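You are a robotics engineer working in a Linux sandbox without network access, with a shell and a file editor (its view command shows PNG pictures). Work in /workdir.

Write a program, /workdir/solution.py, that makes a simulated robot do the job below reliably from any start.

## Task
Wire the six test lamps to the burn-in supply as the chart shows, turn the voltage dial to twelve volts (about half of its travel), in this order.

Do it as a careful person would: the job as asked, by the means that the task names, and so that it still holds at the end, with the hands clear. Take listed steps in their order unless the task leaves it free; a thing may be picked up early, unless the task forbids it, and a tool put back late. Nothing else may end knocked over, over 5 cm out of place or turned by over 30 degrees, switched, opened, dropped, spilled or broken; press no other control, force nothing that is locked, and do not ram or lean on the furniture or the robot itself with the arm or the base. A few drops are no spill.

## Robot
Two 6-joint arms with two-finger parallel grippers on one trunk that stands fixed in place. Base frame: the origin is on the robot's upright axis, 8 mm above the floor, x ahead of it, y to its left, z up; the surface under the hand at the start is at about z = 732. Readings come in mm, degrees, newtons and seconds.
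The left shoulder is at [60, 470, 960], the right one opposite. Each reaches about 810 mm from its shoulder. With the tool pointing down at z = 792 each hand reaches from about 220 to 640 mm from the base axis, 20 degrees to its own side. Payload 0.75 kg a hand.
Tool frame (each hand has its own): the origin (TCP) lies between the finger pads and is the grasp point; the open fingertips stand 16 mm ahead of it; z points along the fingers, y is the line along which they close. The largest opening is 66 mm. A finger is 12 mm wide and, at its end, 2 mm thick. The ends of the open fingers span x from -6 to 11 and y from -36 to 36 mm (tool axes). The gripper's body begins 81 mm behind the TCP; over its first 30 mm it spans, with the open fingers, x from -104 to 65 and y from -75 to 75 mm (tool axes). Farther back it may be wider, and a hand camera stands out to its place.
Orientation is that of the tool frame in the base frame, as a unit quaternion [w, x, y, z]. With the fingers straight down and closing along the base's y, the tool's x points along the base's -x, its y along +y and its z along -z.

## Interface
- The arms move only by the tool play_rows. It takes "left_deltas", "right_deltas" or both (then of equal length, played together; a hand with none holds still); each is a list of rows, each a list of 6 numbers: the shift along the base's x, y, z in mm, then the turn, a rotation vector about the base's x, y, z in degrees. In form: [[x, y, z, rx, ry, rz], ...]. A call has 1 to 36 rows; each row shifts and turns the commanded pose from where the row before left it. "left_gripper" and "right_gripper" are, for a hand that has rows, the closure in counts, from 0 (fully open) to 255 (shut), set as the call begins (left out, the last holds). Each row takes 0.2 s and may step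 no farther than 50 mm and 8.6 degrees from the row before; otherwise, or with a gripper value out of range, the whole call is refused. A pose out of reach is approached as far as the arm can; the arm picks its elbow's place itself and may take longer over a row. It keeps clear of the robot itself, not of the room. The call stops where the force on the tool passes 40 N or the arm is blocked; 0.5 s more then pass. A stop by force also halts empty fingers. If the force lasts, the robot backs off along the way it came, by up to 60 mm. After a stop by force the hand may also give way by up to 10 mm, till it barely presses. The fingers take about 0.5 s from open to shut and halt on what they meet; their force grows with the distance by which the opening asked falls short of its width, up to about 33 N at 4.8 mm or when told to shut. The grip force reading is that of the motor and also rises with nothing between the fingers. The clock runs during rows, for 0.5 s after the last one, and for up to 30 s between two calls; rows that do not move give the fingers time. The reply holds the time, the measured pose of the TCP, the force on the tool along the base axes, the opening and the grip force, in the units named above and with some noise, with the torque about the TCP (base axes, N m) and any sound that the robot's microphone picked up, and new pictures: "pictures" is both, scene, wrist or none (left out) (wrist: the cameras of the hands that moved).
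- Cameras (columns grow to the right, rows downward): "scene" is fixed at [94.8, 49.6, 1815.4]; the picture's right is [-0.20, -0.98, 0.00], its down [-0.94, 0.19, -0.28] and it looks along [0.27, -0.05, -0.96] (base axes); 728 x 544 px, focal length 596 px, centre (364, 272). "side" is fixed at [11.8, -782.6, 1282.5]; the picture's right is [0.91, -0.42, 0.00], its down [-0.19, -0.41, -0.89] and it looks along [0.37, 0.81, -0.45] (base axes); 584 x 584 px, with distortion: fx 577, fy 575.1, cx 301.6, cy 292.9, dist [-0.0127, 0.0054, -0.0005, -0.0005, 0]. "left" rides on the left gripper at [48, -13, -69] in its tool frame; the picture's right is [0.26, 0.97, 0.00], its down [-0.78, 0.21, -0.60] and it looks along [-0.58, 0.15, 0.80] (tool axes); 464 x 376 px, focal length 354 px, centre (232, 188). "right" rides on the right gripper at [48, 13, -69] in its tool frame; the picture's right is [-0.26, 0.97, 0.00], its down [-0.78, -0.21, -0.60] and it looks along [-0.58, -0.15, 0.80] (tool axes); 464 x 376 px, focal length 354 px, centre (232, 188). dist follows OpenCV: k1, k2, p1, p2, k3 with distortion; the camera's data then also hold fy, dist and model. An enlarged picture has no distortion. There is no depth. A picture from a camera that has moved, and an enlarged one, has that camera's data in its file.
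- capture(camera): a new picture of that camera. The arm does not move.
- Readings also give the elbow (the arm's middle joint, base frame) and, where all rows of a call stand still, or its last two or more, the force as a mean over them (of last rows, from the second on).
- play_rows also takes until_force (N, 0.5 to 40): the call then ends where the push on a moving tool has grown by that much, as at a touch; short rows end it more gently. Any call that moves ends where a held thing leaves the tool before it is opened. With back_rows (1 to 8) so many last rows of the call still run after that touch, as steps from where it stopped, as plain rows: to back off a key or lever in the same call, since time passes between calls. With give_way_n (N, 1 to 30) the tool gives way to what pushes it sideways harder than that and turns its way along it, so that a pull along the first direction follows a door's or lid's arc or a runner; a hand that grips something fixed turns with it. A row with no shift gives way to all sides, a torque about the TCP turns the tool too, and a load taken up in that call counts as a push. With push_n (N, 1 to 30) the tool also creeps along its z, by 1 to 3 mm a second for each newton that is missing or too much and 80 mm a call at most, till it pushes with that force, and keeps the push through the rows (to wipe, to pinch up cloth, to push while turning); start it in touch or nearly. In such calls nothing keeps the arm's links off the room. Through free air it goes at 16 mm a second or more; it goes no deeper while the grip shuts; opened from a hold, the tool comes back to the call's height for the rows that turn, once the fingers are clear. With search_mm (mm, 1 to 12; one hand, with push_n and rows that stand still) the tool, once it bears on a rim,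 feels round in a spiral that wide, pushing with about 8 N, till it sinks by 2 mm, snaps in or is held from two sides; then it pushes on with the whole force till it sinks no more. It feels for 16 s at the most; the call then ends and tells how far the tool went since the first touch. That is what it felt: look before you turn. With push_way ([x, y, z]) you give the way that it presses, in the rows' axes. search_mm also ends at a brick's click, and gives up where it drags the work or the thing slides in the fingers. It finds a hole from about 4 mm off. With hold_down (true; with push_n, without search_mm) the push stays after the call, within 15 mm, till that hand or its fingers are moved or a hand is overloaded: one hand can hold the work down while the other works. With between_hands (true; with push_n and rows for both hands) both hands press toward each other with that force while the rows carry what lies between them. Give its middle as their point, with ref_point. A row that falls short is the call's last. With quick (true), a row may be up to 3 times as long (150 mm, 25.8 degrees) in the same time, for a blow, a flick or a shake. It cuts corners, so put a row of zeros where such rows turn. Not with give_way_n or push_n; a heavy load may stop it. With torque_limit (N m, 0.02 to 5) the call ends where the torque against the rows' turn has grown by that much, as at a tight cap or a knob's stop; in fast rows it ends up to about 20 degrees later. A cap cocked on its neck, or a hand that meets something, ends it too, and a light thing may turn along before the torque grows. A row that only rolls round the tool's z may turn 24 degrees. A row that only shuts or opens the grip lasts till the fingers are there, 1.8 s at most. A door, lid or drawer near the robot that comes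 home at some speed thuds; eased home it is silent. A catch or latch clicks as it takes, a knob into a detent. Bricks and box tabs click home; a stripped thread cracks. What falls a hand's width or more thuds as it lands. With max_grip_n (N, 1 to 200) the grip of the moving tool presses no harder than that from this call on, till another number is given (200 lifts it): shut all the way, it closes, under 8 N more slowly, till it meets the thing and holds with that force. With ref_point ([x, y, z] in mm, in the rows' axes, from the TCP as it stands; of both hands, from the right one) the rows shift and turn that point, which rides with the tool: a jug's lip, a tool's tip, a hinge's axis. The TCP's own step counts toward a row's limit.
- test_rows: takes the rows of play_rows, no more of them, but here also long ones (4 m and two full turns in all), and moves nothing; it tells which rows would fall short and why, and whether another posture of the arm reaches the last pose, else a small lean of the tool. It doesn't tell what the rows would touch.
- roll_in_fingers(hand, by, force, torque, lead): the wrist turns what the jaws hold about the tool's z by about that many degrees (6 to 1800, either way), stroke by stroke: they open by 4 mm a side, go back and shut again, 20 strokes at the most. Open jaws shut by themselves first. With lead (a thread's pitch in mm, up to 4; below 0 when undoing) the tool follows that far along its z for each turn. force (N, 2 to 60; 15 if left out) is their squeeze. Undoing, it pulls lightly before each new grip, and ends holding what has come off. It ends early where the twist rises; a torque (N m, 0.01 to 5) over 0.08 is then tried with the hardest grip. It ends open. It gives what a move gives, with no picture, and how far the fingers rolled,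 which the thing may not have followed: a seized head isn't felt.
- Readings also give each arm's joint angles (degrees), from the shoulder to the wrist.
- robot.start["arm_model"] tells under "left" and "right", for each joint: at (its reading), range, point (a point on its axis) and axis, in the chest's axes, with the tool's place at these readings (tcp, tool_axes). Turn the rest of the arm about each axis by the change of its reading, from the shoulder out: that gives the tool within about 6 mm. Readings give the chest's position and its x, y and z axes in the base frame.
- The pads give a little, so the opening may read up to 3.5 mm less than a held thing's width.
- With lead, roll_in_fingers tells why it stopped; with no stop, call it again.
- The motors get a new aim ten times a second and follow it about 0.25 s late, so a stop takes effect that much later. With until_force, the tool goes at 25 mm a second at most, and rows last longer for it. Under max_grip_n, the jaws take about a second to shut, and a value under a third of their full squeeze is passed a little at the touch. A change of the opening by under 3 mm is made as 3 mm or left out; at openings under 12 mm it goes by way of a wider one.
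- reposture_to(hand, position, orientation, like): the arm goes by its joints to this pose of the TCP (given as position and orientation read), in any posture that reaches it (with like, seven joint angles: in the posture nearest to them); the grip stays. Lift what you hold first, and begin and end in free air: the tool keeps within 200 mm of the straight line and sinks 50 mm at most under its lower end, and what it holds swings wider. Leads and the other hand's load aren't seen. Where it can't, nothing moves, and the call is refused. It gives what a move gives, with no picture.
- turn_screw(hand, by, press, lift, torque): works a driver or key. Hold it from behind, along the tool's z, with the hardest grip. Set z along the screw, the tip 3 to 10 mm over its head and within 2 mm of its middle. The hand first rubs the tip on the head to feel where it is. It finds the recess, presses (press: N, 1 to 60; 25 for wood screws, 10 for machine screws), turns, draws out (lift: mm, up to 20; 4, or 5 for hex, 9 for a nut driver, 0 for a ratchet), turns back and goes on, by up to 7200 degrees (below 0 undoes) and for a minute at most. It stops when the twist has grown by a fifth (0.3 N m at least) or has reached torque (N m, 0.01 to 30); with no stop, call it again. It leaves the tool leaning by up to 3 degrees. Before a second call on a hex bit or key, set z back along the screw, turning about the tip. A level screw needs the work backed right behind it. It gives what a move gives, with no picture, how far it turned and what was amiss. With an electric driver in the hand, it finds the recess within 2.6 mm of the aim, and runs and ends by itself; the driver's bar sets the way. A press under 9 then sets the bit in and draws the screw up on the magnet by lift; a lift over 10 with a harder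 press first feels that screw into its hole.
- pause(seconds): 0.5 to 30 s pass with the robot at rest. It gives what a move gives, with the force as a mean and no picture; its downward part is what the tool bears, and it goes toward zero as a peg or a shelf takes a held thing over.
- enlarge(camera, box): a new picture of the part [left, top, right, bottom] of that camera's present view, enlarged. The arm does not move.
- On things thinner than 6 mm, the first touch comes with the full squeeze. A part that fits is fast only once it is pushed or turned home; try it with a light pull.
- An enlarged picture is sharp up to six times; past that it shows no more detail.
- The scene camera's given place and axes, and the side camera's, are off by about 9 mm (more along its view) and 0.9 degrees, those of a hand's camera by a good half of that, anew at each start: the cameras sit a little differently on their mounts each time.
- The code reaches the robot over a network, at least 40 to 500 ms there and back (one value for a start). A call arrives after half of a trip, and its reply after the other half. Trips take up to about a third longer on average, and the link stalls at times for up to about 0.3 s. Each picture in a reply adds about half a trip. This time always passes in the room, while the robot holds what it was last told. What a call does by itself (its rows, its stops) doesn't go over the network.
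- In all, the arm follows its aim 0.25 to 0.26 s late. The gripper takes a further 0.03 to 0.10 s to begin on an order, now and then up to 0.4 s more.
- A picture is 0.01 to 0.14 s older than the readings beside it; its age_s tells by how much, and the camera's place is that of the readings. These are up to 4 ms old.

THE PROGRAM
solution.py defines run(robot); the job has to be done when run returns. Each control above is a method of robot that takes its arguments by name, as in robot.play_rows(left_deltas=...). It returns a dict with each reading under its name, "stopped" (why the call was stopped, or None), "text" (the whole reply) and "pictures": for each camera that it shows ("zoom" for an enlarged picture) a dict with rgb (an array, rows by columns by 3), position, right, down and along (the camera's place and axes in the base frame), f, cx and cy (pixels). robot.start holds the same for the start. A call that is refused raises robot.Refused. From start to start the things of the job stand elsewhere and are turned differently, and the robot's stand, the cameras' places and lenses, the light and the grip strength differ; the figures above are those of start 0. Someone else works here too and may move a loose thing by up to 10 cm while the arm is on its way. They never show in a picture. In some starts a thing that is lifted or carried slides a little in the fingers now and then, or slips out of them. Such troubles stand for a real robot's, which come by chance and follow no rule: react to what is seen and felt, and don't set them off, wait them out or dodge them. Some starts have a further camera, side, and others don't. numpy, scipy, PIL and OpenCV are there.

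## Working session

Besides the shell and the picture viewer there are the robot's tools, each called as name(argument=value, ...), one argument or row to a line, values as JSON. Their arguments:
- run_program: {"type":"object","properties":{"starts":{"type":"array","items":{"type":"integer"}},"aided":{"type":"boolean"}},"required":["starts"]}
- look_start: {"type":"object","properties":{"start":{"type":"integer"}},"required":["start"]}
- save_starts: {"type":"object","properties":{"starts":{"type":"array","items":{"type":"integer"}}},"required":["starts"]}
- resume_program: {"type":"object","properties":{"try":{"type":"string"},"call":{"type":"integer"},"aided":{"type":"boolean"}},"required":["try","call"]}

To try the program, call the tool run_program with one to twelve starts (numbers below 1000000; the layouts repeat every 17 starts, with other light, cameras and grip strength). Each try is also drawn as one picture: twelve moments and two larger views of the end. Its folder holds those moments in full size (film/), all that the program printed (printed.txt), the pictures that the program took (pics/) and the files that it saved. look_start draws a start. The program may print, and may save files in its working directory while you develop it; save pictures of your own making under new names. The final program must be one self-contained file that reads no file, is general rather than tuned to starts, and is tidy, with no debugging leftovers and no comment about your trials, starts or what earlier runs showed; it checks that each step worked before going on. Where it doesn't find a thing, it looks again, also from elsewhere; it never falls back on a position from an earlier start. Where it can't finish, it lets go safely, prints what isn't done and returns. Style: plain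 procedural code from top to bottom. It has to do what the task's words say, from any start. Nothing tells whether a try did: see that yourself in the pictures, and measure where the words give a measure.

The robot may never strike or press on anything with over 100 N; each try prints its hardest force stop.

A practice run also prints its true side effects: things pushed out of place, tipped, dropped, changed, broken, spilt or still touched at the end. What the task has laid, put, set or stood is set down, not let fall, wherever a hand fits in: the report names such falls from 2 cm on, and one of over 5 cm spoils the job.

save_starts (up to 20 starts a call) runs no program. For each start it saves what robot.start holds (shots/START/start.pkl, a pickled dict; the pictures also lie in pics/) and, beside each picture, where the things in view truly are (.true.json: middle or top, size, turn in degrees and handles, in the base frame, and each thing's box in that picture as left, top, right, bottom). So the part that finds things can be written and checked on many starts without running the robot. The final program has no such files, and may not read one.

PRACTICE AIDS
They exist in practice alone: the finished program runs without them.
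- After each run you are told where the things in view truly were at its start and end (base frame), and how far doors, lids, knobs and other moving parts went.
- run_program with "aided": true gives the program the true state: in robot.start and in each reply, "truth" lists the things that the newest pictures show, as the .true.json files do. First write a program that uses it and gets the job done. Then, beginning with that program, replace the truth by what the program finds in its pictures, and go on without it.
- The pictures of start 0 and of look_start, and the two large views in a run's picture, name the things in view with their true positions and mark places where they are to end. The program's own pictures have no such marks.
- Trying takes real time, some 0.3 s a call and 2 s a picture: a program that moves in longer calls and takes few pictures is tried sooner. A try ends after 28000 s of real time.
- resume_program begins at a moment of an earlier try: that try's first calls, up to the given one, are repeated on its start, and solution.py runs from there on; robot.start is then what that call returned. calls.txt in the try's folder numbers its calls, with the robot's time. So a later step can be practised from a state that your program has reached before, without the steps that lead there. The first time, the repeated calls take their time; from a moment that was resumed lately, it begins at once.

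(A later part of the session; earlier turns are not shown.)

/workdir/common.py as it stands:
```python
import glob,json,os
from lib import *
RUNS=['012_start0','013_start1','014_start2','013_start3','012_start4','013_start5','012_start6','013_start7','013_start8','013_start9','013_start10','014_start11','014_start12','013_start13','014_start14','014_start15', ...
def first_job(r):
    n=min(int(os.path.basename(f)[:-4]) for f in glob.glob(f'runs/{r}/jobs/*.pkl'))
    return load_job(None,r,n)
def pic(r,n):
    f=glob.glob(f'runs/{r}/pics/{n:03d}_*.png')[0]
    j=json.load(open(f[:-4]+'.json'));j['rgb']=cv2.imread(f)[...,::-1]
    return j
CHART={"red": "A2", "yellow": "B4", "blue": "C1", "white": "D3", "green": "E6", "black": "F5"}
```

View /workdir/v/a.png

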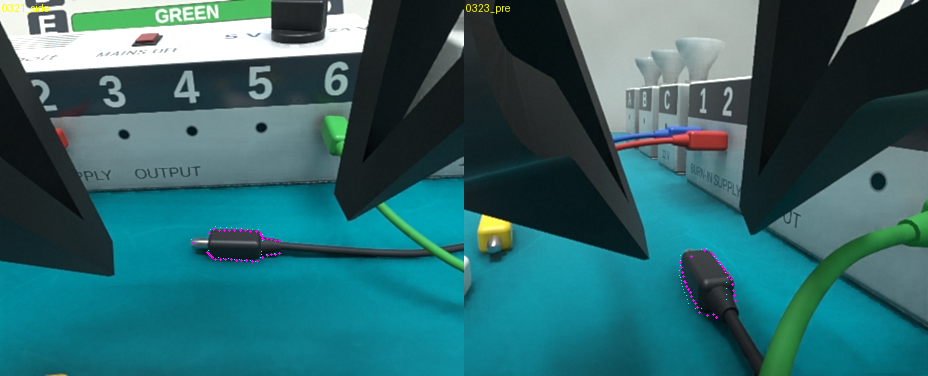

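run_program(
  starts=[102,103,104,105,106,107,108,110,113,117,124,127],
)

```text
start 102: the program crashed; ended at 1051 s after 612 calls; force stops 0; side effects: none; picture: runs/028_start102/film.png
truly, at the start (base frame, mm): red lead middle [380.0, 93.0, 739.0]; red plug middle [390.0, 344.0, 743.0], turned -97.0 degrees; red plug middle [370.0, -158.0, 743.0], turned -35.0 degrees; yellow lead middle [326.0, -150.0, 740.0]; yellow plug middle [281.0, 96.0, 743.0], turned -5.0 degrees; yellow plug middle [369.0, -397.0, 743.0], turned -101.0 degrees; blue lead middle [432.0, -40.0, 739.0]; blue plug middle [436.0, 212.0, 743.0], turned -75.0 degrees; blue plug middle [426.0, -292.0, 743.0], turned -77.0 degrees; white lead middle [310.0, -115.0, 742.0]; white plug middle [319.0, 133.0, 743.0], turned -84.0 degrees; white plug middle [281.0, -363.0, 743.0], turned 175.0 degrees; green lead middle [335.0, -19.0, 739.0]; green plug middle [284.0, 228.0, 743.0], turned -10.0 degrees; green plug middle [380.0, -266.0, 743.0], turned -48.0 degrees; black lead middle [337.0, -43.0, 740.0]
truly, at the end (base frame, mm): red lead middle [362.0, 199.0, 755.0]; red plug middle [466.0, 362.0, 781.0], turned 91.0 degrees; red plug middle [461.0, 35.0, 781.0], turned 86.0 degrees; yellow lead middle [357.0, 108.0, 760.0]; yellow plug middle [465.0, 267.0, 781.0], turned -91.0 degrees; yellow plug middle [460.0, -49.0, 781.0], turned 89.0 degrees; blue lead middle [349.0, 166.0, 756.0]; blue plug middle [464.0, 172.0, 781.0], turned -75.0 degrees; blue plug middle [462.0, 77.0, 781.0], turned -153.0 degrees; white lead middle [358.0, -155.0, 756.0]; white plug middle [461.0, -7.0, 781.0], turned 86.0 degrees; white plug middle [457.0, -228.0, 782.0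], turned 21.0 degrees; green lead middle [334.0, -204.0, 757.0]; green plug middle [458.0, -133.0, 781.0], turned 23.0 degrees; green plug middle [455.0, -323.0, 781.0], turned 89.0 degrees; black lead middle [355.0, -254.0, 757.0]
Traceback (most recent call last):
  File "solution.py", line 1950, in run
    while steps and steps[0][0](job):
                    ~~~~~~~~~~~^^^^^
  File "solution.py", line 1848, in wire_lamps
    survey(job)
    ~~~~~~^^^^^
  File "solution.py", line 1459, in survey
    if missing or min(end.trust for end in job.ends) < .66:
                  ~~~^^^^^^^^^^^^^^^^^^^^^^^^^^^^^^^
ValueError: min() iterable argument is empty

start 103: the program crashed; ended at 1218 s after 604 calls; force stops 0; side effects: none; picture: runs/028_start103/film.png
truly, at the start (base frame, mm): red lead middle [411.0, 175.0, 746.0]; red plug middle [389.0, 425.0, 749.0], turned -81.0 degrees; red plug middle [435.0, -76.0, 750.0], turned -88.0 degrees; yellow lead middle [259.0, 11.0, 745.0]; yellow plug middle [258.0, 263.0, 749.0], turned -63.0 degrees; yellow plug middle [260.0, -241.0, 749.0], turned -56.0 degrees; blue lead middle [426.0, 22.0, 746.0]; blue plug middle [423.0, 272.0, 749.0], turned -83.0 degrees; blue plug middle [418.0, -229.0, 749.0], turned -80.0 degrees; white lead middle [302.0, -93.0, 745.0]; white plug middle [292.0, 158.0, 749.0], turned -82.0 degrees; white plug middle [311.0, -345.0, 749.0], turned -49.0 degrees; green lead middle [403.0, 112.0, 748.0]; green plug middle [447.0, 342.0, 749.0], turned -31.0 degrees; green plug middle [390.0, -111.0, 749.0], turned -77.0 degrees; black lead middle [347.0, -34.0, 745.0]
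truly, at the end (base frame, mm): red lead middle [357.0, 273.0, 761.0]; red plug middle [465.0, 433.0, 788.0], turned -22.0 degrees; red plug middle [454.0, 107.0, 788.0], turned 137.0 degrees; yellow lead middle [351.0, 181.0, 766.0]; yellow plug middle [462.0, 338.0, 788.0], turned 173.0 degrees; yellow plug middle [451.0, 23.0, 787.0], turned -175.0 degrees; blue lead middle [340.0, 234.0, 762.0]; blue plug middle [458.0, 243.0, 788.0], turned 0.0 degrees; blue plug middle [455.0, 149.0, 787.0], turned 165.0 degrees; white lead middle [325.0, -44.0, 764.0]; white plug middle [451.0, 64.0, 787.0], turned -14.0 degrees; white plug middle [445.0, -156.0, 788.0], turned -24.0 degrees; green lead middle [319.0, -160.0, 763.0]; green plug middle [447.0, -61.0, 788.0], turned -59.0 degrees; green plug middle [441.0, -251.0, 788.0], turned -102.0 degrees; black lead middle [343.0, -182.0, 763.0]
Traceback (most recent call last):
  File "solution.py", line 1950, in run
    while steps and steps[0][0](job):
                    ~~~~~~~~~~~^^^^^
  File "solution.py", line 1848, in wire_lamps
    survey(job)
    ~~~~~~^^^^^
  File "solution.py", line 1459, in survey
    if missing or min(end.trust for end in job.ends) < .66:
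                  ~~~^^^^^^^^^^^^^^^^^^^^^^^^^^^^^^^
ValueError: min() iterable argument is empty

start 104: the program crashed; ended at 1451 s after 677 calls; force stops 3, the hardest at 40 N; side effects: none; picture: runs/028_start104/film.png
truly, at the start (base frame, mm): red lead middle [349.0, 79.0, 746.0]; red plug middle [365.0, 324.0, 749.0], turned 163.0 degrees; red plug middle [316.0, -167.0, 749.0], turned -164.0 degrees; yellow lead middle [236.0, 13.0, 745.0]; yellow plug middle [237.0, 265.0, 749.0], turned -63.0 degrees; yellow plug middle [235.0, -239.0, 749.0], turned -57.0 degrees; blue lead middle [412.0, -45.0, 745.0]; blue plug middle [426.0, 206.0, 749.0], turned -75.0 degrees; blue plug middle [397.0, -297.0, 749.0], turned -75.0 degrees; white lead middle [346.0, -123.0, 746.0]; white plug middle [310.0, 122.0, 749.0], turned -72.0 degrees; white plug middle [342.0, -374.0, 749.0], turned 54.0 degrees; green lead middle [359.0, 26.0, 745.0]; green plug middle [321.0, 271.0, 749.0], turned -46.0 degrees; green plug middle [378.0, -223.0, 749.0], turned -86.0 degrees; black lead middle [301.0, -10.0, 745.0]
truly, at the end (base frame, mm): red lead middle [336.0, 196.0, 761.0]; red plug middle [441.0, 359.0, 788.0], turned 90.0 degrees; red plug middle [434.0, 32.0, 787.0], turned 157.0 degrees; yellow lead middle [329.0, 105.0, 767.0]; yellow plug middle [438.0, 264.0, 788.0], turned 124.0 degrees; yellow plug middle [433.0, -52.0, 787.0], turned 90.0 degrees; blue lead middle [315.0, 154.0, 762.0]; blue plug middle [436.0, 169.0, 788.0], turned -84.0 degrees; blue plug middle [434.0, 74.0, 787.0], turned -122.0 degrees; white lead middle [319.0, -144.0, 763.0]; white plug middle [433.0, -10.0, 787.0], turned 84.0 degrees; white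 plug middle [429.0, -231.0, 788.0], turned -16.0 degrees; green lead middle [317.0, -263.0, 764.0]; green plug middle [431.0, -136.0, 787.0], turned -11.0 degrees; green plug middle [427.0, -326.0, 788.0], turned 84.0 degrees; black lead middle [324.0, -254.0, 765.0]
Traceback (most recent call last):
  File "solution.py", line 1950, in run
    while steps and steps[0][0](job):
                    ~~~~~~~~~~~^^^^^
  File "solution.py", line 1848, in wire_lamps
    survey(job)
    ~~~~~~^^^^^
  File "solution.py", line 1459, in survey
    if missing or min(end.trust for end in job.ends) < .66:
                  ~~~^^^^^^^^^^^^^^^^^^^^^^^^^^^^^^^
ValueError: min() iterable argument is empty

start 105: the program crashed; ended at 1160 s after 650 calls; force stops 0; side effects: none; picture: runs/028_start105/film.png
truly, at the start (base frame, mm): red lead middle [403.0, 102.0, 743.0]; red plug middle [465.0, 337.0, 746.0], turned -172.0 degrees; red plug middle [358.0, -131.0, 748.0], turned 11.0 degrees; yellow lead middle [256.0, -38.0, 742.0]; yellow plug middle [281.0, 213.0, 746.0], turned -69.0 degrees; yellow plug middle [230.0, -288.0, 746.0], turned -62.0 degrees; blue lead middle [437.0, -6.0, 742.0]; blue plug middle [466.0, 244.0, 746.0], turned -126.0 degrees; blue plug middle [408.0, -256.0, 746.0], turned -73.0 degrees; white lead middle [346.0, -184.0, 743.0]; white plug middle [317.0, 66.0, 746.0], turned -86.0 degrees; white plug middle [373.0, -434.0, 746.0], turned -22.0 degrees; green lead middle [381.0, 5.0, 744.0]; green plug middle [392.0, 257.0, 746.0], turned -2.0 degrees; green plug middle [351.0, -246.0, 748.0], turned 172.0 degrees; black lead middle [329.0, -16.0, 742.0]
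truly, at the end (base frame, mm): red lead middle [377.0, 223.0, 760.0]; red plug middle [497.0, 377.0, 784.0], turned -98.0 degrees; red plug middle [459.0, 52.0, 784.0], turned 162.0 degrees; yellow lead middle [365.0, 137.0, 758.0]; yellow plug middle [486.0, 282.0, 784.0], turned 80.0 degrees; yellow plug middle [450.0, -31.0, 784.0], turned 84.0 degrees; blue lead middle [340.0, 150.0, 760.0]; blue plug middle [474.0, 188.0, 784.0], turned -20.0 degrees; blue plug middle [464.0, 94.0, 784.0], turned -119.0 degrees; white lead middle [341.0, -130.0, 760.0]; white plug middle [454.0, 10.0, 784.0], turned 82.0 degrees; white plug middle [428.0, -209.0, 785.0], turned -78.0 degrees; green lead middle [309.0, -174.0, 762.0]; green plug middle [439.0, -115.0, 784.0], turned -97.0 degrees; green plug middle [418.0, -304.0, 784.0], turned -97.0 degrees; black lead middle [325.0, -226.0, 759.0]
Traceback (most recent call last):
  File "solution.py", line 1950, in run
    while steps and steps[0][0](job):
                    ~~~~~~~~~~~^^^^^
  File "solution.py", line 1848, in wire_lamps
    survey(job)
    ~~~~~~^^^^^
  File "solution.py", line 1459, in survey
    if missing or min(end.trust for end in job.ends) < .66:
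                  ~~~^^^^^^^^^^^^^^^^^^^^^^^^^^^^^^^
ValueError: min() iterable argument is empty

start 106: the program crashed; ended at 1309 s after 660 calls; force stops 2, the hardest at 58 N; side effects: none; picture: runs/028_start106/film.png
truly, at the start (base frame, mm): red lead middle [306.0, 64.0, 738.0]; red plug middle [275.0, 313.0, 742.0], turned -78.0 degrees; red plug middle [336.0, -185.0, 742.0], turned -57.0 degrees; yellow lead middle [256.0, -132.0, 738.0]; yellow plug middle [234.0, 119.0, 742.0], turned -58.0 degrees; yellow plug middle [278.0, -383.0, 742.0], turned -52.0 degrees; blue lead middle [390.0, -29.0, 738.0]; blue plug middle [412.0, 222.0, 742.0], turned -81.0 degrees; blue plug middle [368.0, -280.0, 742.0], turned -95.0 degrees; white lead middle [351.0, -101.0, 739.0]; white plug middle [273.0, 132.0, 742.0], turned -76.0 degrees; white plug middle [401.0, -344.0, 742.0], turned -14.0 degrees; green lead middle [368.0, 119.0, 739.0]; green plug middle [350.0, 370.0, 742.0], turned -72.0 degrees; green plug middle [387.0, -132.0, 743.0], turned -85.0 degrees; black lead middle [276.0, -2.0, 738.0]
truly, at the end (base frame, mm): red lead middle [332.0, 244.0, 756.0]; red plug middle [430.0, 411.0, 781.0], turned 93.0 degrees; red plug middle [437.0, 85.0, 780.0], turned 160.0 degrees; yellow lead middle [332.0, 155.0, 755.0]; yellow plug middle [433.0, 316.0, 781.0], turned 95.0 degrees; yellow plug middle [438.0, 1.0, 781.0], turned 94.0 degrees; blue lead middle [307.0, 165.0, 757.0]; blue plug middle [435.0, 221.0, 781.0], turned -30.0 degrees; blue plug middle [437.0, 126.0, 781.0], turned -132.0 degrees; white lead middle [337.0, -106.0, 755.0]; white plug middle [437.0, 42.0, 780.0], turned 88.0 degrees; white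 plug middle [441.0, -179.0, 781.0], turned 36.0 degrees; green lead middle [319.0, -156.0, 757.0]; green plug middle [440.0, -84.0, 780.0], turned 32.0 degrees; green plug middle [443.0, -273.0, 781.0], turned 93.0 degrees; black lead middle [341.0, -216.0, 758.0]
Traceback (most recent call last):
  File "solution.py", line 1950, in run
    while steps and steps[0][0](job):
                    ~~~~~~~~~~~^^^^^
  File "solution.py", line 1848, in wire_lamps
    survey(job)
    ~~~~~~^^^^^
  File "solution.py", line 1459, in survey
    if missing or min(end.trust for end in job.ends) < .66:
                  ~~~^^^^^^^^^^^^^^^^^^^^^^^^^^^^^^^
ValueError: min() iterable argument is empty

start 107: the program crashed; ended at 1532 s after 817 calls; force stops 0; side effects: none; picture: runs/028_start107/film.png
truly, at the start (base frame, mm): red lead middle [372.0, 83.0, 753.0]; red plug middle [380.0, 335.0, 756.0], turned -47.0 degrees; red plug middle [359.0, -168.0, 756.0], turned -102.0 degrees; yellow lead middle [266.0, -37.0, 753.0]; yellow plug middle [303.0, 212.0, 756.0], turned -72.0 degrees; yellow plug middle [229.0, -286.0, 756.0], turned -65.0 degrees; blue lead middle [443.0, -31.0, 753.0]; blue plug middle [470.0, 216.0, 756.0], turned -68.0 degrees; blue plug middle [411.0, -275.0, 756.0], turned -128.0 degrees; white lead middle [311.0, -87.0, 753.0]; white plug middle [334.0, 164.0, 756.0], turned -89.0 degrees; white plug middle [288.0, -338.0, 756.0], turned -56.0 degrees; green lead middle [433.0, 20.0, 753.0]; green plug middle [456.0, 269.0, 756.0], turned -113.0 degrees; green plug middle [448.0, -228.0, 756.0], turned -57.0 degrees; black lead middle [357.0, -13.0, 753.0]
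truly, at the end (base frame, mm): red lead middle [387.0, 219.0, 771.0]; red plug middle [505.0, 368.0, 795.0], turned 84.0 degrees; red plug middle [470.0, 43.0, 794.0], turned 82.0 degrees; yellow lead middle [374.0, 125.0, 769.0]; yellow plug middle [495.0, 273.0, 795.0], turned -169.0 degrees; yellow plug middle [461.0, -41.0, 795.0], turned 85.0 degrees; blue lead middle [362.0, 174.0, 772.0]; blue plug middle [484.0, 179.0, 795.0], turned -112.0 degrees; blue plug middle [475.0, 84.0, 795.0], turned -167.0 degrees; white lead middle [333.0, -98.0, 769.0]; white plug middle [467.0, 1.0, 795.0], turned 83.0 degrees; white plug middle [442.0, -219.0, 795.0], turned -104.0 degrees; green lead middle [377.0, -232.0, 778.0]; green plug middle [453.0, -124.0, 795.0], turned 22.0 degrees; green plug middle [433.0, -313.0, 795.0], turned 130.0 degrees; black lead middle [339.0, -238.0, 769.0]
Traceback (most recent call last):
  File "solution.py", line 1950, in run
    while steps and steps[0][0](job):
                    ~~~~~~~~~~~^^^^^
  File "solution.py", line 1848, in wire_lamps
    survey(job)
    ~~~~~~^^^^^
  File "solution.py", line 1459, in survey
    if missing or min(end.trust for end in job.ends) < .66:
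                  ~~~^^^^^^^^^^^^^^^^^^^^^^^^^^^^^^^
ValueError: min() iterable argument is empty

start 108: the program crashed; ended at 1126 s after 600 calls; force stops 0; side effects: none; picture: runs/028_start108/film.png
truly, at the start (base frame, mm): red lead middle [353.0, 161.0, 736.0]; red plug middle [383.0, 411.0, 740.0], turned -113.0 degrees; red plug middle [322.0, -89.0, 740.0], turned -58.0 degrees; yellow lead middle [228.0, -70.0, 736.0]; yellow plug middle [244.0, 181.0, 740.0], turned -67.0 degrees; yellow plug middle [212.0, -322.0, 740.0], turned -60.0 degrees; blue lead middle [399.0, 23.0, 736.0]; blue plug middle [415.0, 275.0, 740.0], turned -77.0 degrees; blue plug middle [384.0, -228.0, 740.0], turned -79.0 degrees; white lead middle [251.0, -7.0, 736.0]; white plug middle [277.0, 244.0, 740.0], turned -93.0 degrees; white plug middle [225.0, -257.0, 740.0], turned -58.0 degrees; green lead middle [361.0, 66.0, 736.0]; green plug middle [383.0, 317.0, 740.0], turned -128.0 degrees; green plug middle [338.0, -185.0, 740.0], turned -49.0 degrees; black lead middle [289.0, -58.0, 736.0]
truly, at the end (base frame, mm): red lead middle [336.0, 263.0, 753.0]; red plug middle [451.0, 419.0, 779.0], turned 88.0 degrees; red plug middle [422.0, 93.0, 779.0], turned -80.0 degrees; yellow lead middle [322.0, 174.0, 757.0]; yellow plug middle [442.0, 324.0, 778.0], turned 83.0 degrees; yellow plug middle [414.0, 10.0, 778.0], turned 90.0 degrees; blue lead middle [317.0, 230.0, 753.0]; blue plug middle [434.0, 230.0, 778.0], turned -64.0 degrees; blue plug middle [426.0, 135.0, 778.0], turned 175.0 degrees; white lead middle [287.0, -50.0, 755.0]; white plug middle [418.0, 51.0, 778.0], turned 84.0 degrees; white plug middle [400.0, -169.0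, 779.0], turned -75.0 degrees; green lead middle [274.0, -165.0, 753.0]; green plug middle [407.0, -74.0, 778.0], turned 7.0 degrees; green plug middle [392.0, -263.0, 779.0], turned 84.0 degrees; black lead middle [296.0, -189.0, 753.0]
Traceback (most recent call last):
  File "solution.py", line 1950, in run
    while steps and steps[0][0](job):
                    ~~~~~~~~~~~^^^^^
  File "solution.py", line 1848, in wire_lamps
    survey(job)
    ~~~~~~^^^^^
  File "solution.py", line 1459, in survey
    if missing or min(end.trust for end in job.ends) < .66:
                  ~~~^^^^^^^^^^^^^^^^^^^^^^^^^^^^^^^
ValueError: min() iterable argument is empty

start 110: the program crashed; ended at 1527 s after 729 calls; force stops 0; side effects: none; picture: runs/028_start110/film.png
truly, at the start (base frame, mm): red lead middle [401.0, 124.0, 753.0]; red plug middle [374.0, 372.0, 755.0], turned -123.0 degrees; red plug middle [425.0, -125.0, 768.0], turned 2.0 degrees; yellow lead middle [284.0, 24.0, 751.0]; yellow plug middle [279.0, 276.0, 755.0], turned -62.0 degrees; yellow plug middle [290.0, -228.0, 755.0], turned -55.0 degrees; blue lead middle [468.0, 51.0, 751.0]; blue plug middle [470.0, 303.0, 755.0], turned -74.0 degrees; blue plug middle [465.0, -201.0, 755.0], turned -76.0 degrees; white lead middle [321.0, 51.0, 751.0]; white plug middle [308.0, 302.0, 755.0], turned -81.0 degrees; white plug middle [333.0, -201.0, 755.0], turned -48.0 degrees; green lead middle [420.0, 136.0, 751.0]; green plug middle [423.0, 388.0, 755.0], turned -90.0 degrees; green plug middle [417.0, -116.0, 755.0], turned 10.0 degrees; black lead middle [401.0, -17.0, 753.0]
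truly, at the end (base frame, mm): red lead middle [380.0, 307.0, 767.0]; red plug middle [478.0, 472.0, 793.0], turned -96.0 degrees; red plug middle [484.0, 145.0, 793.0], turned 157.0 degrees; yellow lead middle [379.0, 214.0, 768.0]; yellow plug middle [480.0, 377.0, 793.0], turned 93.0 degrees; yellow plug middle [487.0, 61.0, 793.0], turned 92.0 degrees; blue lead middle [355.0, 225.0, 769.0]; blue plug middle [483.0, 282.0, 793.0], turned 17.0 degrees; blue plug middle [484.0, 187.0, 793.0], turned -164.0 degrees; white lead middle [366.0, -12.0, 769.0]; white plug middle [486.0, 103.0, 793.0], turned 2.0 degrees; white plug middle [490.0, -118.0, 793.0], turned -31.0 degrees; green lead middle [366.0, -126.0, 768.0]; green plug middle [489.0, -23.0, 793.0], turned 88.0 degrees; green plug middle [493.0, -213.0, 793.0], turned -138.0 degrees; black lead middle [389.0, -148.0, 767.0]
Traceback (most recent call last):
  File "solution.py", line 1950, in run
    while steps and steps[0][0](job):
                    ~~~~~~~~~~~^^^^^
  File "solution.py", line 1848, in wire_lamps
    survey(job)
    ~~~~~~^^^^^
  File "solution.py", line 1459, in survey
    if missing or min(end.trust for end in job.ends) < .66:
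                  ~~~^^^^^^^^^^^^^^^^^^^^^^^^^^^^^^^
ValueError: min() iterable argument is empty

start 113: the program crashed; ended at 1191 s after 621 calls; force stops 0; side effects: none; picture: runs/028_start113/film.png
truly, at the start (base frame, mm): red lead middle [339.0, 63.0, 753.0]; red plug middle [357.0, 314.0, 756.0], turned 91.0 degrees; red plug middle [354.0, -185.0, 756.0], turned -75.0 degrees; yellow lead middle [305.0, -116.0, 752.0]; yellow plug middle [292.0, 136.0, 756.0], turned -56.0 degrees; yellow plug middle [322.0, -367.0, 756.0], turned 0.0 degrees; blue lead middle [451.0, -39.0, 752.0]; blue plug middle [474.0, 211.0, 756.0], turned -79.0 degrees; blue plug middle [427.0, -290.0, 756.0], turned -81.0 degrees; white lead middle [284.0, -52.0, 753.0]; white plug middle [330.0, 192.0, 756.0], turned 85.0 degrees; white plug middle [261.0, -297.0, 756.0], turned -92.0 degrees; green lead middle [413.0, 13.0, 752.0]; green plug middle [440.0, 264.0, 756.0], turned -90.0 degrees; green plug middle [385.0, -237.0, 756.0], turned -57.0 degrees; black lead middle [344.0, -9.0, 753.0]
truly, at the end (base frame, mm): red lead middle [386.0, 231.0, 768.0]; red plug middle [502.0, 387.0, 794.0], turned -26.0 degrees; red plug middle [473.0, 62.0, 794.0], turned 104.0 degrees; yellow lead middle [373.0, 142.0, 774.0]; yellow plug middle [493.0, 293.0, 794.0], turned -13.0 degrees; yellow plug middle [465.0, -22.0, 794.0], turned 89.0 degrees; blue lead middle [364.0, 193.0, 769.0]; blue plug middle [484.0, 198.0, 794.0], turned 1.0 degrees; blue plug middle [477.0, 103.0, 794.0], turned -121.0 degrees; white lead middle [344.0, -100.0, 769.0]; white plug middle [469.0, 20.0, 794.0], turned 84.0 degrees; white plug middle [449.0, -201.0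, 795.0], turned -37.0 degrees; green lead middle [334.0, -228.0, 769.0]; green plug middle [458.0, -106.0, 794.0], turned 12.0 degrees; green plug middle [440.0, -295.0, 794.0], turned -140.0 degrees; black lead middle [344.0, -216.0, 772.0]
Traceback (most recent call last):
  File "solution.py", line 1950, in run
    while steps and steps[0][0](job):
                    ~~~~~~~~~~~^^^^^
  File "solution.py", line 1848, in wire_lamps
    survey(job)
    ~~~~~~^^^^^
  File "solution.py", line 1459, in survey
    if missing or min(end.trust for end in job.ends) < .66:
                  ~~~^^^^^^^^^^^^^^^^^^^^^^^^^^^^^^^
ValueError: min() iterable argument is empty

start 117: the program crashed; ended at 1239 s after 614 calls; force stops 0; side effects: none; picture: runs/028_start117/film.png
truly, at the start (base frame, mm): red lead middle [343.0, 60.0, 746.0]; red plug middle [343.0, 312.0, 749.0], turned -81.0 degrees; red plug middle [338.0, -191.0, 749.0], turned -68.0 degrees; yellow lead middle [258.0, -86.0, 745.0]; yellow plug middle [276.0, 165.0, 749.0], turned -67.0 degrees; yellow plug middle [240.0, -337.0, 749.0], turned -61.0 degrees; blue lead middle [427.0, -18.0, 745.0]; blue plug middle [444.0, 234.0, 749.0], turned -76.0 degrees; blue plug middle [410.0, -269.0, 749.0], turned -77.0 degrees; white lead middle [294.0, -175.0, 745.0]; white plug middle [308.0, 77.0, 749.0], turned -89.0 degrees; white plug middle [280.0, -426.0, 749.0], turned -56.0 degrees; green lead middle [406.0, 70.0, 745.0]; green plug middle [437.0, 320.0, 749.0], turned -95.0 degrees; green plug middle [375.0, -180.0, 749.0], turned -53.0 degrees; black lead middle [332.0, -97.0, 745.0]
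truly, at the end (base frame, mm): red lead middle [366.0, 188.0, 761.0]; red plug middle [480.0, 343.0, 787.0], turned -10.0 degrees; red plug middle [454.0, 18.0, 788.0], turned 86.0 degrees; yellow lead middle [355.0, 98.0, 763.0]; yellow plug middle [472.0, 249.0, 788.0], turned -66.0 degrees; yellow plug middle [447.0, -66.0, 787.0], turned 160.0 degrees; blue lead middle [332.0, 111.0, 763.0]; blue plug middle [465.0, 154.0, 787.0], turned -26.0 degrees; blue plug middle [456.0, 59.0, 787.0], turned -169.0 degrees; white lead middle [320.0, -129.0, 763.0]; white plug middle [451.0, -25.0, 787.0], turned 84.0 degrees; white plug middle [434.0, -245.0, 788.0], turned -10.0 degrees; green lead middle [309.0, -243.0, 763.0]; green plug middle [441.0, -150.0, 787.0], turned -61.0 degrees; green plug middle [426.0, -339.0, 787.0], turned 88.0 degrees; black lead middle [331.0, -265.0, 762.0]
Traceback (most recent call last):
  File "solution.py", line 1950, in run
    while steps and steps[0][0](job):
                    ~~~~~~~~~~~^^^^^
  File "solution.py", line 1848, in wire_lamps
    survey(job)
    ~~~~~~^^^^^
  File "solution.py", line 1459, in survey
    if missing or min(end.trust for end in job.ends) < .66:
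                  ~~~^^^^^^^^^^^^^^^^^^^^^^^^^^^^^^^
ValueError: min() iterable argument is empty

start 124: the program crashed; ended at 1507 s after 744 calls; force stops 1, the hardest at 40 N; side effects: none; picture: runs/028_start124/film.png
truly, at the start (base frame, mm): red lead middle [427.0, 128.0, 748.0]; red plug middle [435.0, 379.0, 751.0], turned -47.0 degrees; red plug middle [414.0, -123.0, 751.0], turned -102.0 degrees; yellow lead middle [321.0, 7.0, 747.0]; yellow plug middle [358.0, 256.0, 751.0], turned -72.0 degrees; yellow plug middle [284.0, -241.0, 751.0], turned -65.0 degrees; blue lead middle [498.0, 14.0, 747.0]; blue plug middle [525.0, 260.0, 751.0], turned -68.0 degrees; blue plug middle [466.0, -230.0, 751.0], turned -128.0 degrees; white lead middle [366.0, -43.0, 747.0]; white plug middle [389.0, 208.0, 751.0], turned -89.0 degrees; white plug middle [343.0, -293.0, 751.0], turned -56.0 degrees; green lead middle [488.0, 65.0, 748.0]; green plug middle [511.0, 313.0, 751.0], turned -113.0 degrees; green plug middle [503.0, -183.0, 751.0], turned -57.0 degrees; black lead middle [412.0, 31.0, 748.0]
truly, at the end (base frame, mm): red lead middle [441.0, 260.0, 764.0]; red plug middle [560.0, 412.0, 790.0], turned -145.0 degrees; red plug middle [525.0, 87.0, 789.0], turned 89.0 degrees; yellow lead middle [432.0, 183.0, 763.0]; yellow plug middle [551.0, 318.0, 789.0], turned -100.0 degrees; yellow plug middle [515.0, 4.0, 789.0], turned 86.0 degrees; blue lead middle [407.0, 183.0, 764.0]; blue plug middle [540.0, 223.0, 789.0], turned -48.0 degrees; blue plug middle [530.0, 129.0, 789.0], turned 155.0 degrees; white lead middle [387.0, -54.0, 766.0]; white plug middle [520.0, 46.0, 790.0], turned -99.0 degrees; white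 plug middle [497.0, -174.0, 789.0], turned -74.0 degrees; green lead middle [373.0, -169.0, 763.0]; green plug middle [508.0, -80.0, 789.0], turned 84.0 degrees; green plug middle [487.0, -269.0, 789.0], turned -180.0 degrees; black lead middle [394.0, -192.0, 764.0]
Traceback (most recent call last):
  File "solution.py", line 1950, in run
    while steps and steps[0][0](job):
                    ~~~~~~~~~~~^^^^^
  File "solution.py", line 1848, in wire_lamps
    survey(job)
    ~~~~~~^^^^^
  File "solution.py", line 1459, in survey
    if missing or min(end.trust for end in job.ends) < .66:
                  ~~~^^^^^^^^^^^^^^^^^^^^^^^^^^^^^^^
ValueError: min() iterable argument is empty

start 127: the program crashed; ended at 1144 s after 632 calls; force stops 0; side effects: none; picture: runs/028_start127/film.png
truly, at the start (base frame, mm): red lead middle [351.0, 123.0, 740.0]; red plug middle [324.0, 371.0, 742.0], turned -123.0 degrees; red plug middle [375.0, -126.0, 755.0], turned 2.0 degrees; yellow lead middle [234.0, 23.0, 738.0]; yellow plug middle [229.0, 275.0, 742.0], turned -62.0 degrees; yellow plug middle [240.0, -229.0, 742.0], turned -55.0 degrees; blue lead middle [418.0, 50.0, 738.0]; blue plug middle [420.0, 302.0, 742.0], turned -74.0 degrees; blue plug middle [415.0, -202.0, 742.0], turned -76.0 degrees; white lead middle [271.0, 50.0, 738.0]; white plug middle [258.0, 301.0, 742.0], turned -81.0 degrees; white plug middle [283.0, -202.0, 742.0], turned -48.0 degrees; green lead middle [370.0, 135.0, 738.0]; green plug middle [373.0, 387.0, 742.0], turned -90.0 degrees; green plug middle [367.0, -117.0, 742.0], turned 10.0 degrees; black lead middle [351.0, -18.0, 740.0]
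truly, at the end (base frame, mm): red lead middle [330.0, 303.0, 757.0]; red plug middle [428.0, 471.0, 780.0], turned 91.0 degrees; red plug middle [435.0, 144.0, 780.0], turned 91.0 degrees; yellow lead middle [328.0, 214.0, 760.0]; yellow plug middle [430.0, 376.0, 780.0], turned 94.0 degrees; yellow plug middle [437.0, 60.0, 780.0], turned 136.0 degrees; blue lead middle [317.0, 265.0, 752.0]; blue plug middle [432.0, 281.0, 780.0], turned 92.0 degrees; blue plug middle [433.0, 186.0, 780.0], turned -159.0 degrees; white lead middle [316.0, -14.0, 756.0]; white plug middle [436.0, 102.0, 780.0], turned -69.0 degrees; white plug middle [440.0, -119.0, 780.0], turned -38.0 degrees; green lead middle [316.0, -128.0, 755.0]; green plug middle [438.0, -24.0, 780.0], turned 87.0 degrees; green plug middle [442.0, -214.0, 780.0], turned -44.0 degrees; black lead middle [340.0, -149.0, 755.0]
Traceback (most recent call last):
  File "solution.py", line 1950, in run
    while steps and steps[0][0](job):
                    ~~~~~~~~~~~^^^^^
  File "solution.py", line 1848, in wire_lamps
    survey(job)
    ~~~~~~^^^^^
  File "solution.py", line 1459, in survey
    if missing or min(end.trust for end in job.ends) < .66:
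                  ~~~^^^^^^^^^^^^^^^^^^^^^^^^^^^^^^^
ValueError: min() iterable argument is empty
```

```bash
cd /workdir && cp -r src src_028; python sm.py 028 | grep -v -E " re[0-9]+[lr]\* .* w1[12]\.[0-9]$" | cut -c1-230 | head -60; grep -E "leant|thud" runs/028*/texts.txt | cut -c1-160 | head; grep FLIP runs/028*/notes.txt; python t23.py 028 | cut -c1-200
```

```text
== 028_start102
== 028_start103
== 028_start104
[312] red2l (-116,48,-92) t25 r0 s81(1,1,0) b83,88(z5 p0) at(-0,1,-0) w11.8 |c1 r0 e68 m99(-0,0,p1)~~~ X X S40
[554] whiDr (-91,-417,-82) t15 r0 s78(-0,1,0) b78,94(z7 p1) at(-1,-0,-0) w11.8 |c0 r0 e106 m93(0,-1,p-0)~ X S29
== 028_start105
== 028_start106
[33] yelBl> (-217,102,95) t20 r28 s87(-2,-1,0) b86,90(z9 p-0) at(0,0,1) X w11.9
[160] whiDr> (-58,-368,-71) t20 r7 s88(0,1,0) b89,97(z6 p0) at(-0,0,2) X w12.1
== 028_start107
[333] yel4l (-90,17,-88) t35 r0 s88(-0,0,0) b89,91(z6 p1) at(1,-0,0) w12.0 |c6 r-16 e65 m100(-0,0,p1)~~~~~ X |c6 r-16 e65 m100(-1,-0,p4)~ X |c5 r-16 e67 m100(0,-0,p-0)~ X |c5 r-16 e67 m100(0,0,p2)~ X gave up 11.70
[495] yel4l (-102,17,-66) t25 r0 s92(0,0,0) b93,94(z6 p1) at(-1,1,0) w11.7 |c9 r-24 e66 m98(0,-2,p-2)~ X S38
== 028_start108
[146] whiDr> (-178,-299,-91) t10 r-28 s72(-0,2,-1) reinfl* FAILED look
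== 028_start110
== 028_start113
[352] yel4l (-155,18,-87) t45 r0 s88(0,-1,0) b90,94(z7 p2) at(-1,-0,0) w11.9 |c3 r-8 e68 m100(2,-1,p0)~ X S39
== 028_start117
== 028_start124
[386] red2l (-101,51,-74) t30 r0 s75(0,-5,5) re43l b78,83(z5 p3) at(0,0,1) w12.2 FAILED pick
[408] red2l*C (-133,149,-80) t10 r0 at(2,0,3) w2.9
[431] whi3l (-151,-18,86) t15 r-14 s84(-1,-0,0) b83,96(z7 p1) at(-0,-1,-0) w11.8 |c11 r-24 e66 m86(-0,2,p-2)~ X S28
== 028_start127
102 L0 red blu whi yel bla gre(yel1.0)
103 L1 whi yel red(gre1.0):E31@75 bla blu gre
104 L2 bla yel whi red blu gre(red1.0)
105 L3 yel bla(whi1.0) red(yel1.0gre1.0):462@78 blu whi whi gre(red1.0yel1.0) gre
106 L4 yel blu(gre1.0) bla(whi1.0) red(whi1.0) gre whi(gre1.0)
107 L5 whi yel bla(red1.0):A179@75 red gre blu gre yel
108 L6 gre red bla yel blu whi whi
110 L8 whi yel blu bla(red1.0):A168@107 gre yel(red1.0) red(gre1.0) bla
113 L11 gre red blu whi yel(bla1.0) bla
117 L15 red gre yel whi bla(red1.0) blu
124 L5 whi yel red(bla1.0) blu(gre1.0) bla(red1.0yel1.0blu1.0) gre(yel1.0) blu
127 L8 whi blu yel bla(red1.0):A33@98 red gre bla
028 free 60 >25 0 >80 0
028 burdened 21 >25 5 >80 2
```

```bash
cd /workdir && grep -n "min(end.trust" src/*.py && wc -l src/*.py && cat build.py ed.py
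```

```text
src/g_skill.py:145:        if missing or min(end.trust for end in job.ends) < .66:
  160 src/a_base.py
  210 src/b_arm.py
  219 src/c_rig.py
  150 src/d_plug.py
  121 src/e_start.py
   82 src/e_zchart.py
  372 src/f_plan.py
  543 src/g_skill.py
   82 src/h_dial.py
   23 src/z_run.py
 1962 total
#!/usr/bin/env python3
"""build.py [final] : src/*.py -> lib.py (dev) and solution.py"""
import glob,sys,re
text=''.join(open(f).read() for f in sorted(glob.glob('/workdir/src/*.py')))
open('/workdir/lib.py','w').write(text)
if 'final' in sys.argv:
    open('/workdir/solution.py','w').write(''.join(l for l in text.splitlines(True) if '#DEV' not in l).rstrip()+'\n')
elif len(sys.argv)>1:
    open('/workdir/solution.py','w').write(text+open(sys.argv[1]).read())
def sub(f,a,b):
    f='/workdir/src/'+f if '/' not in f else f
    s=open(f).read(); assert s.count(a)==1,(f,s.count(a),a); open(f,'w').write(s.replace(a,b))
def setdef(f,name,text):
    """replace the top-level function `name` by text"""
    import re
    f='/workdir/src/'+f; s=open(f).read()
    m=re.search(r'^def '+name+r'\(.*?(?=^\n\n\S|\Z|^\n\Z)',s,re.S|re.M); assert m,name
    open(f,'w').write(s[:m.start()]+(text.strip('\n')+'\n' if text else '')+s[m.end()+(0 if text else 2):])
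```

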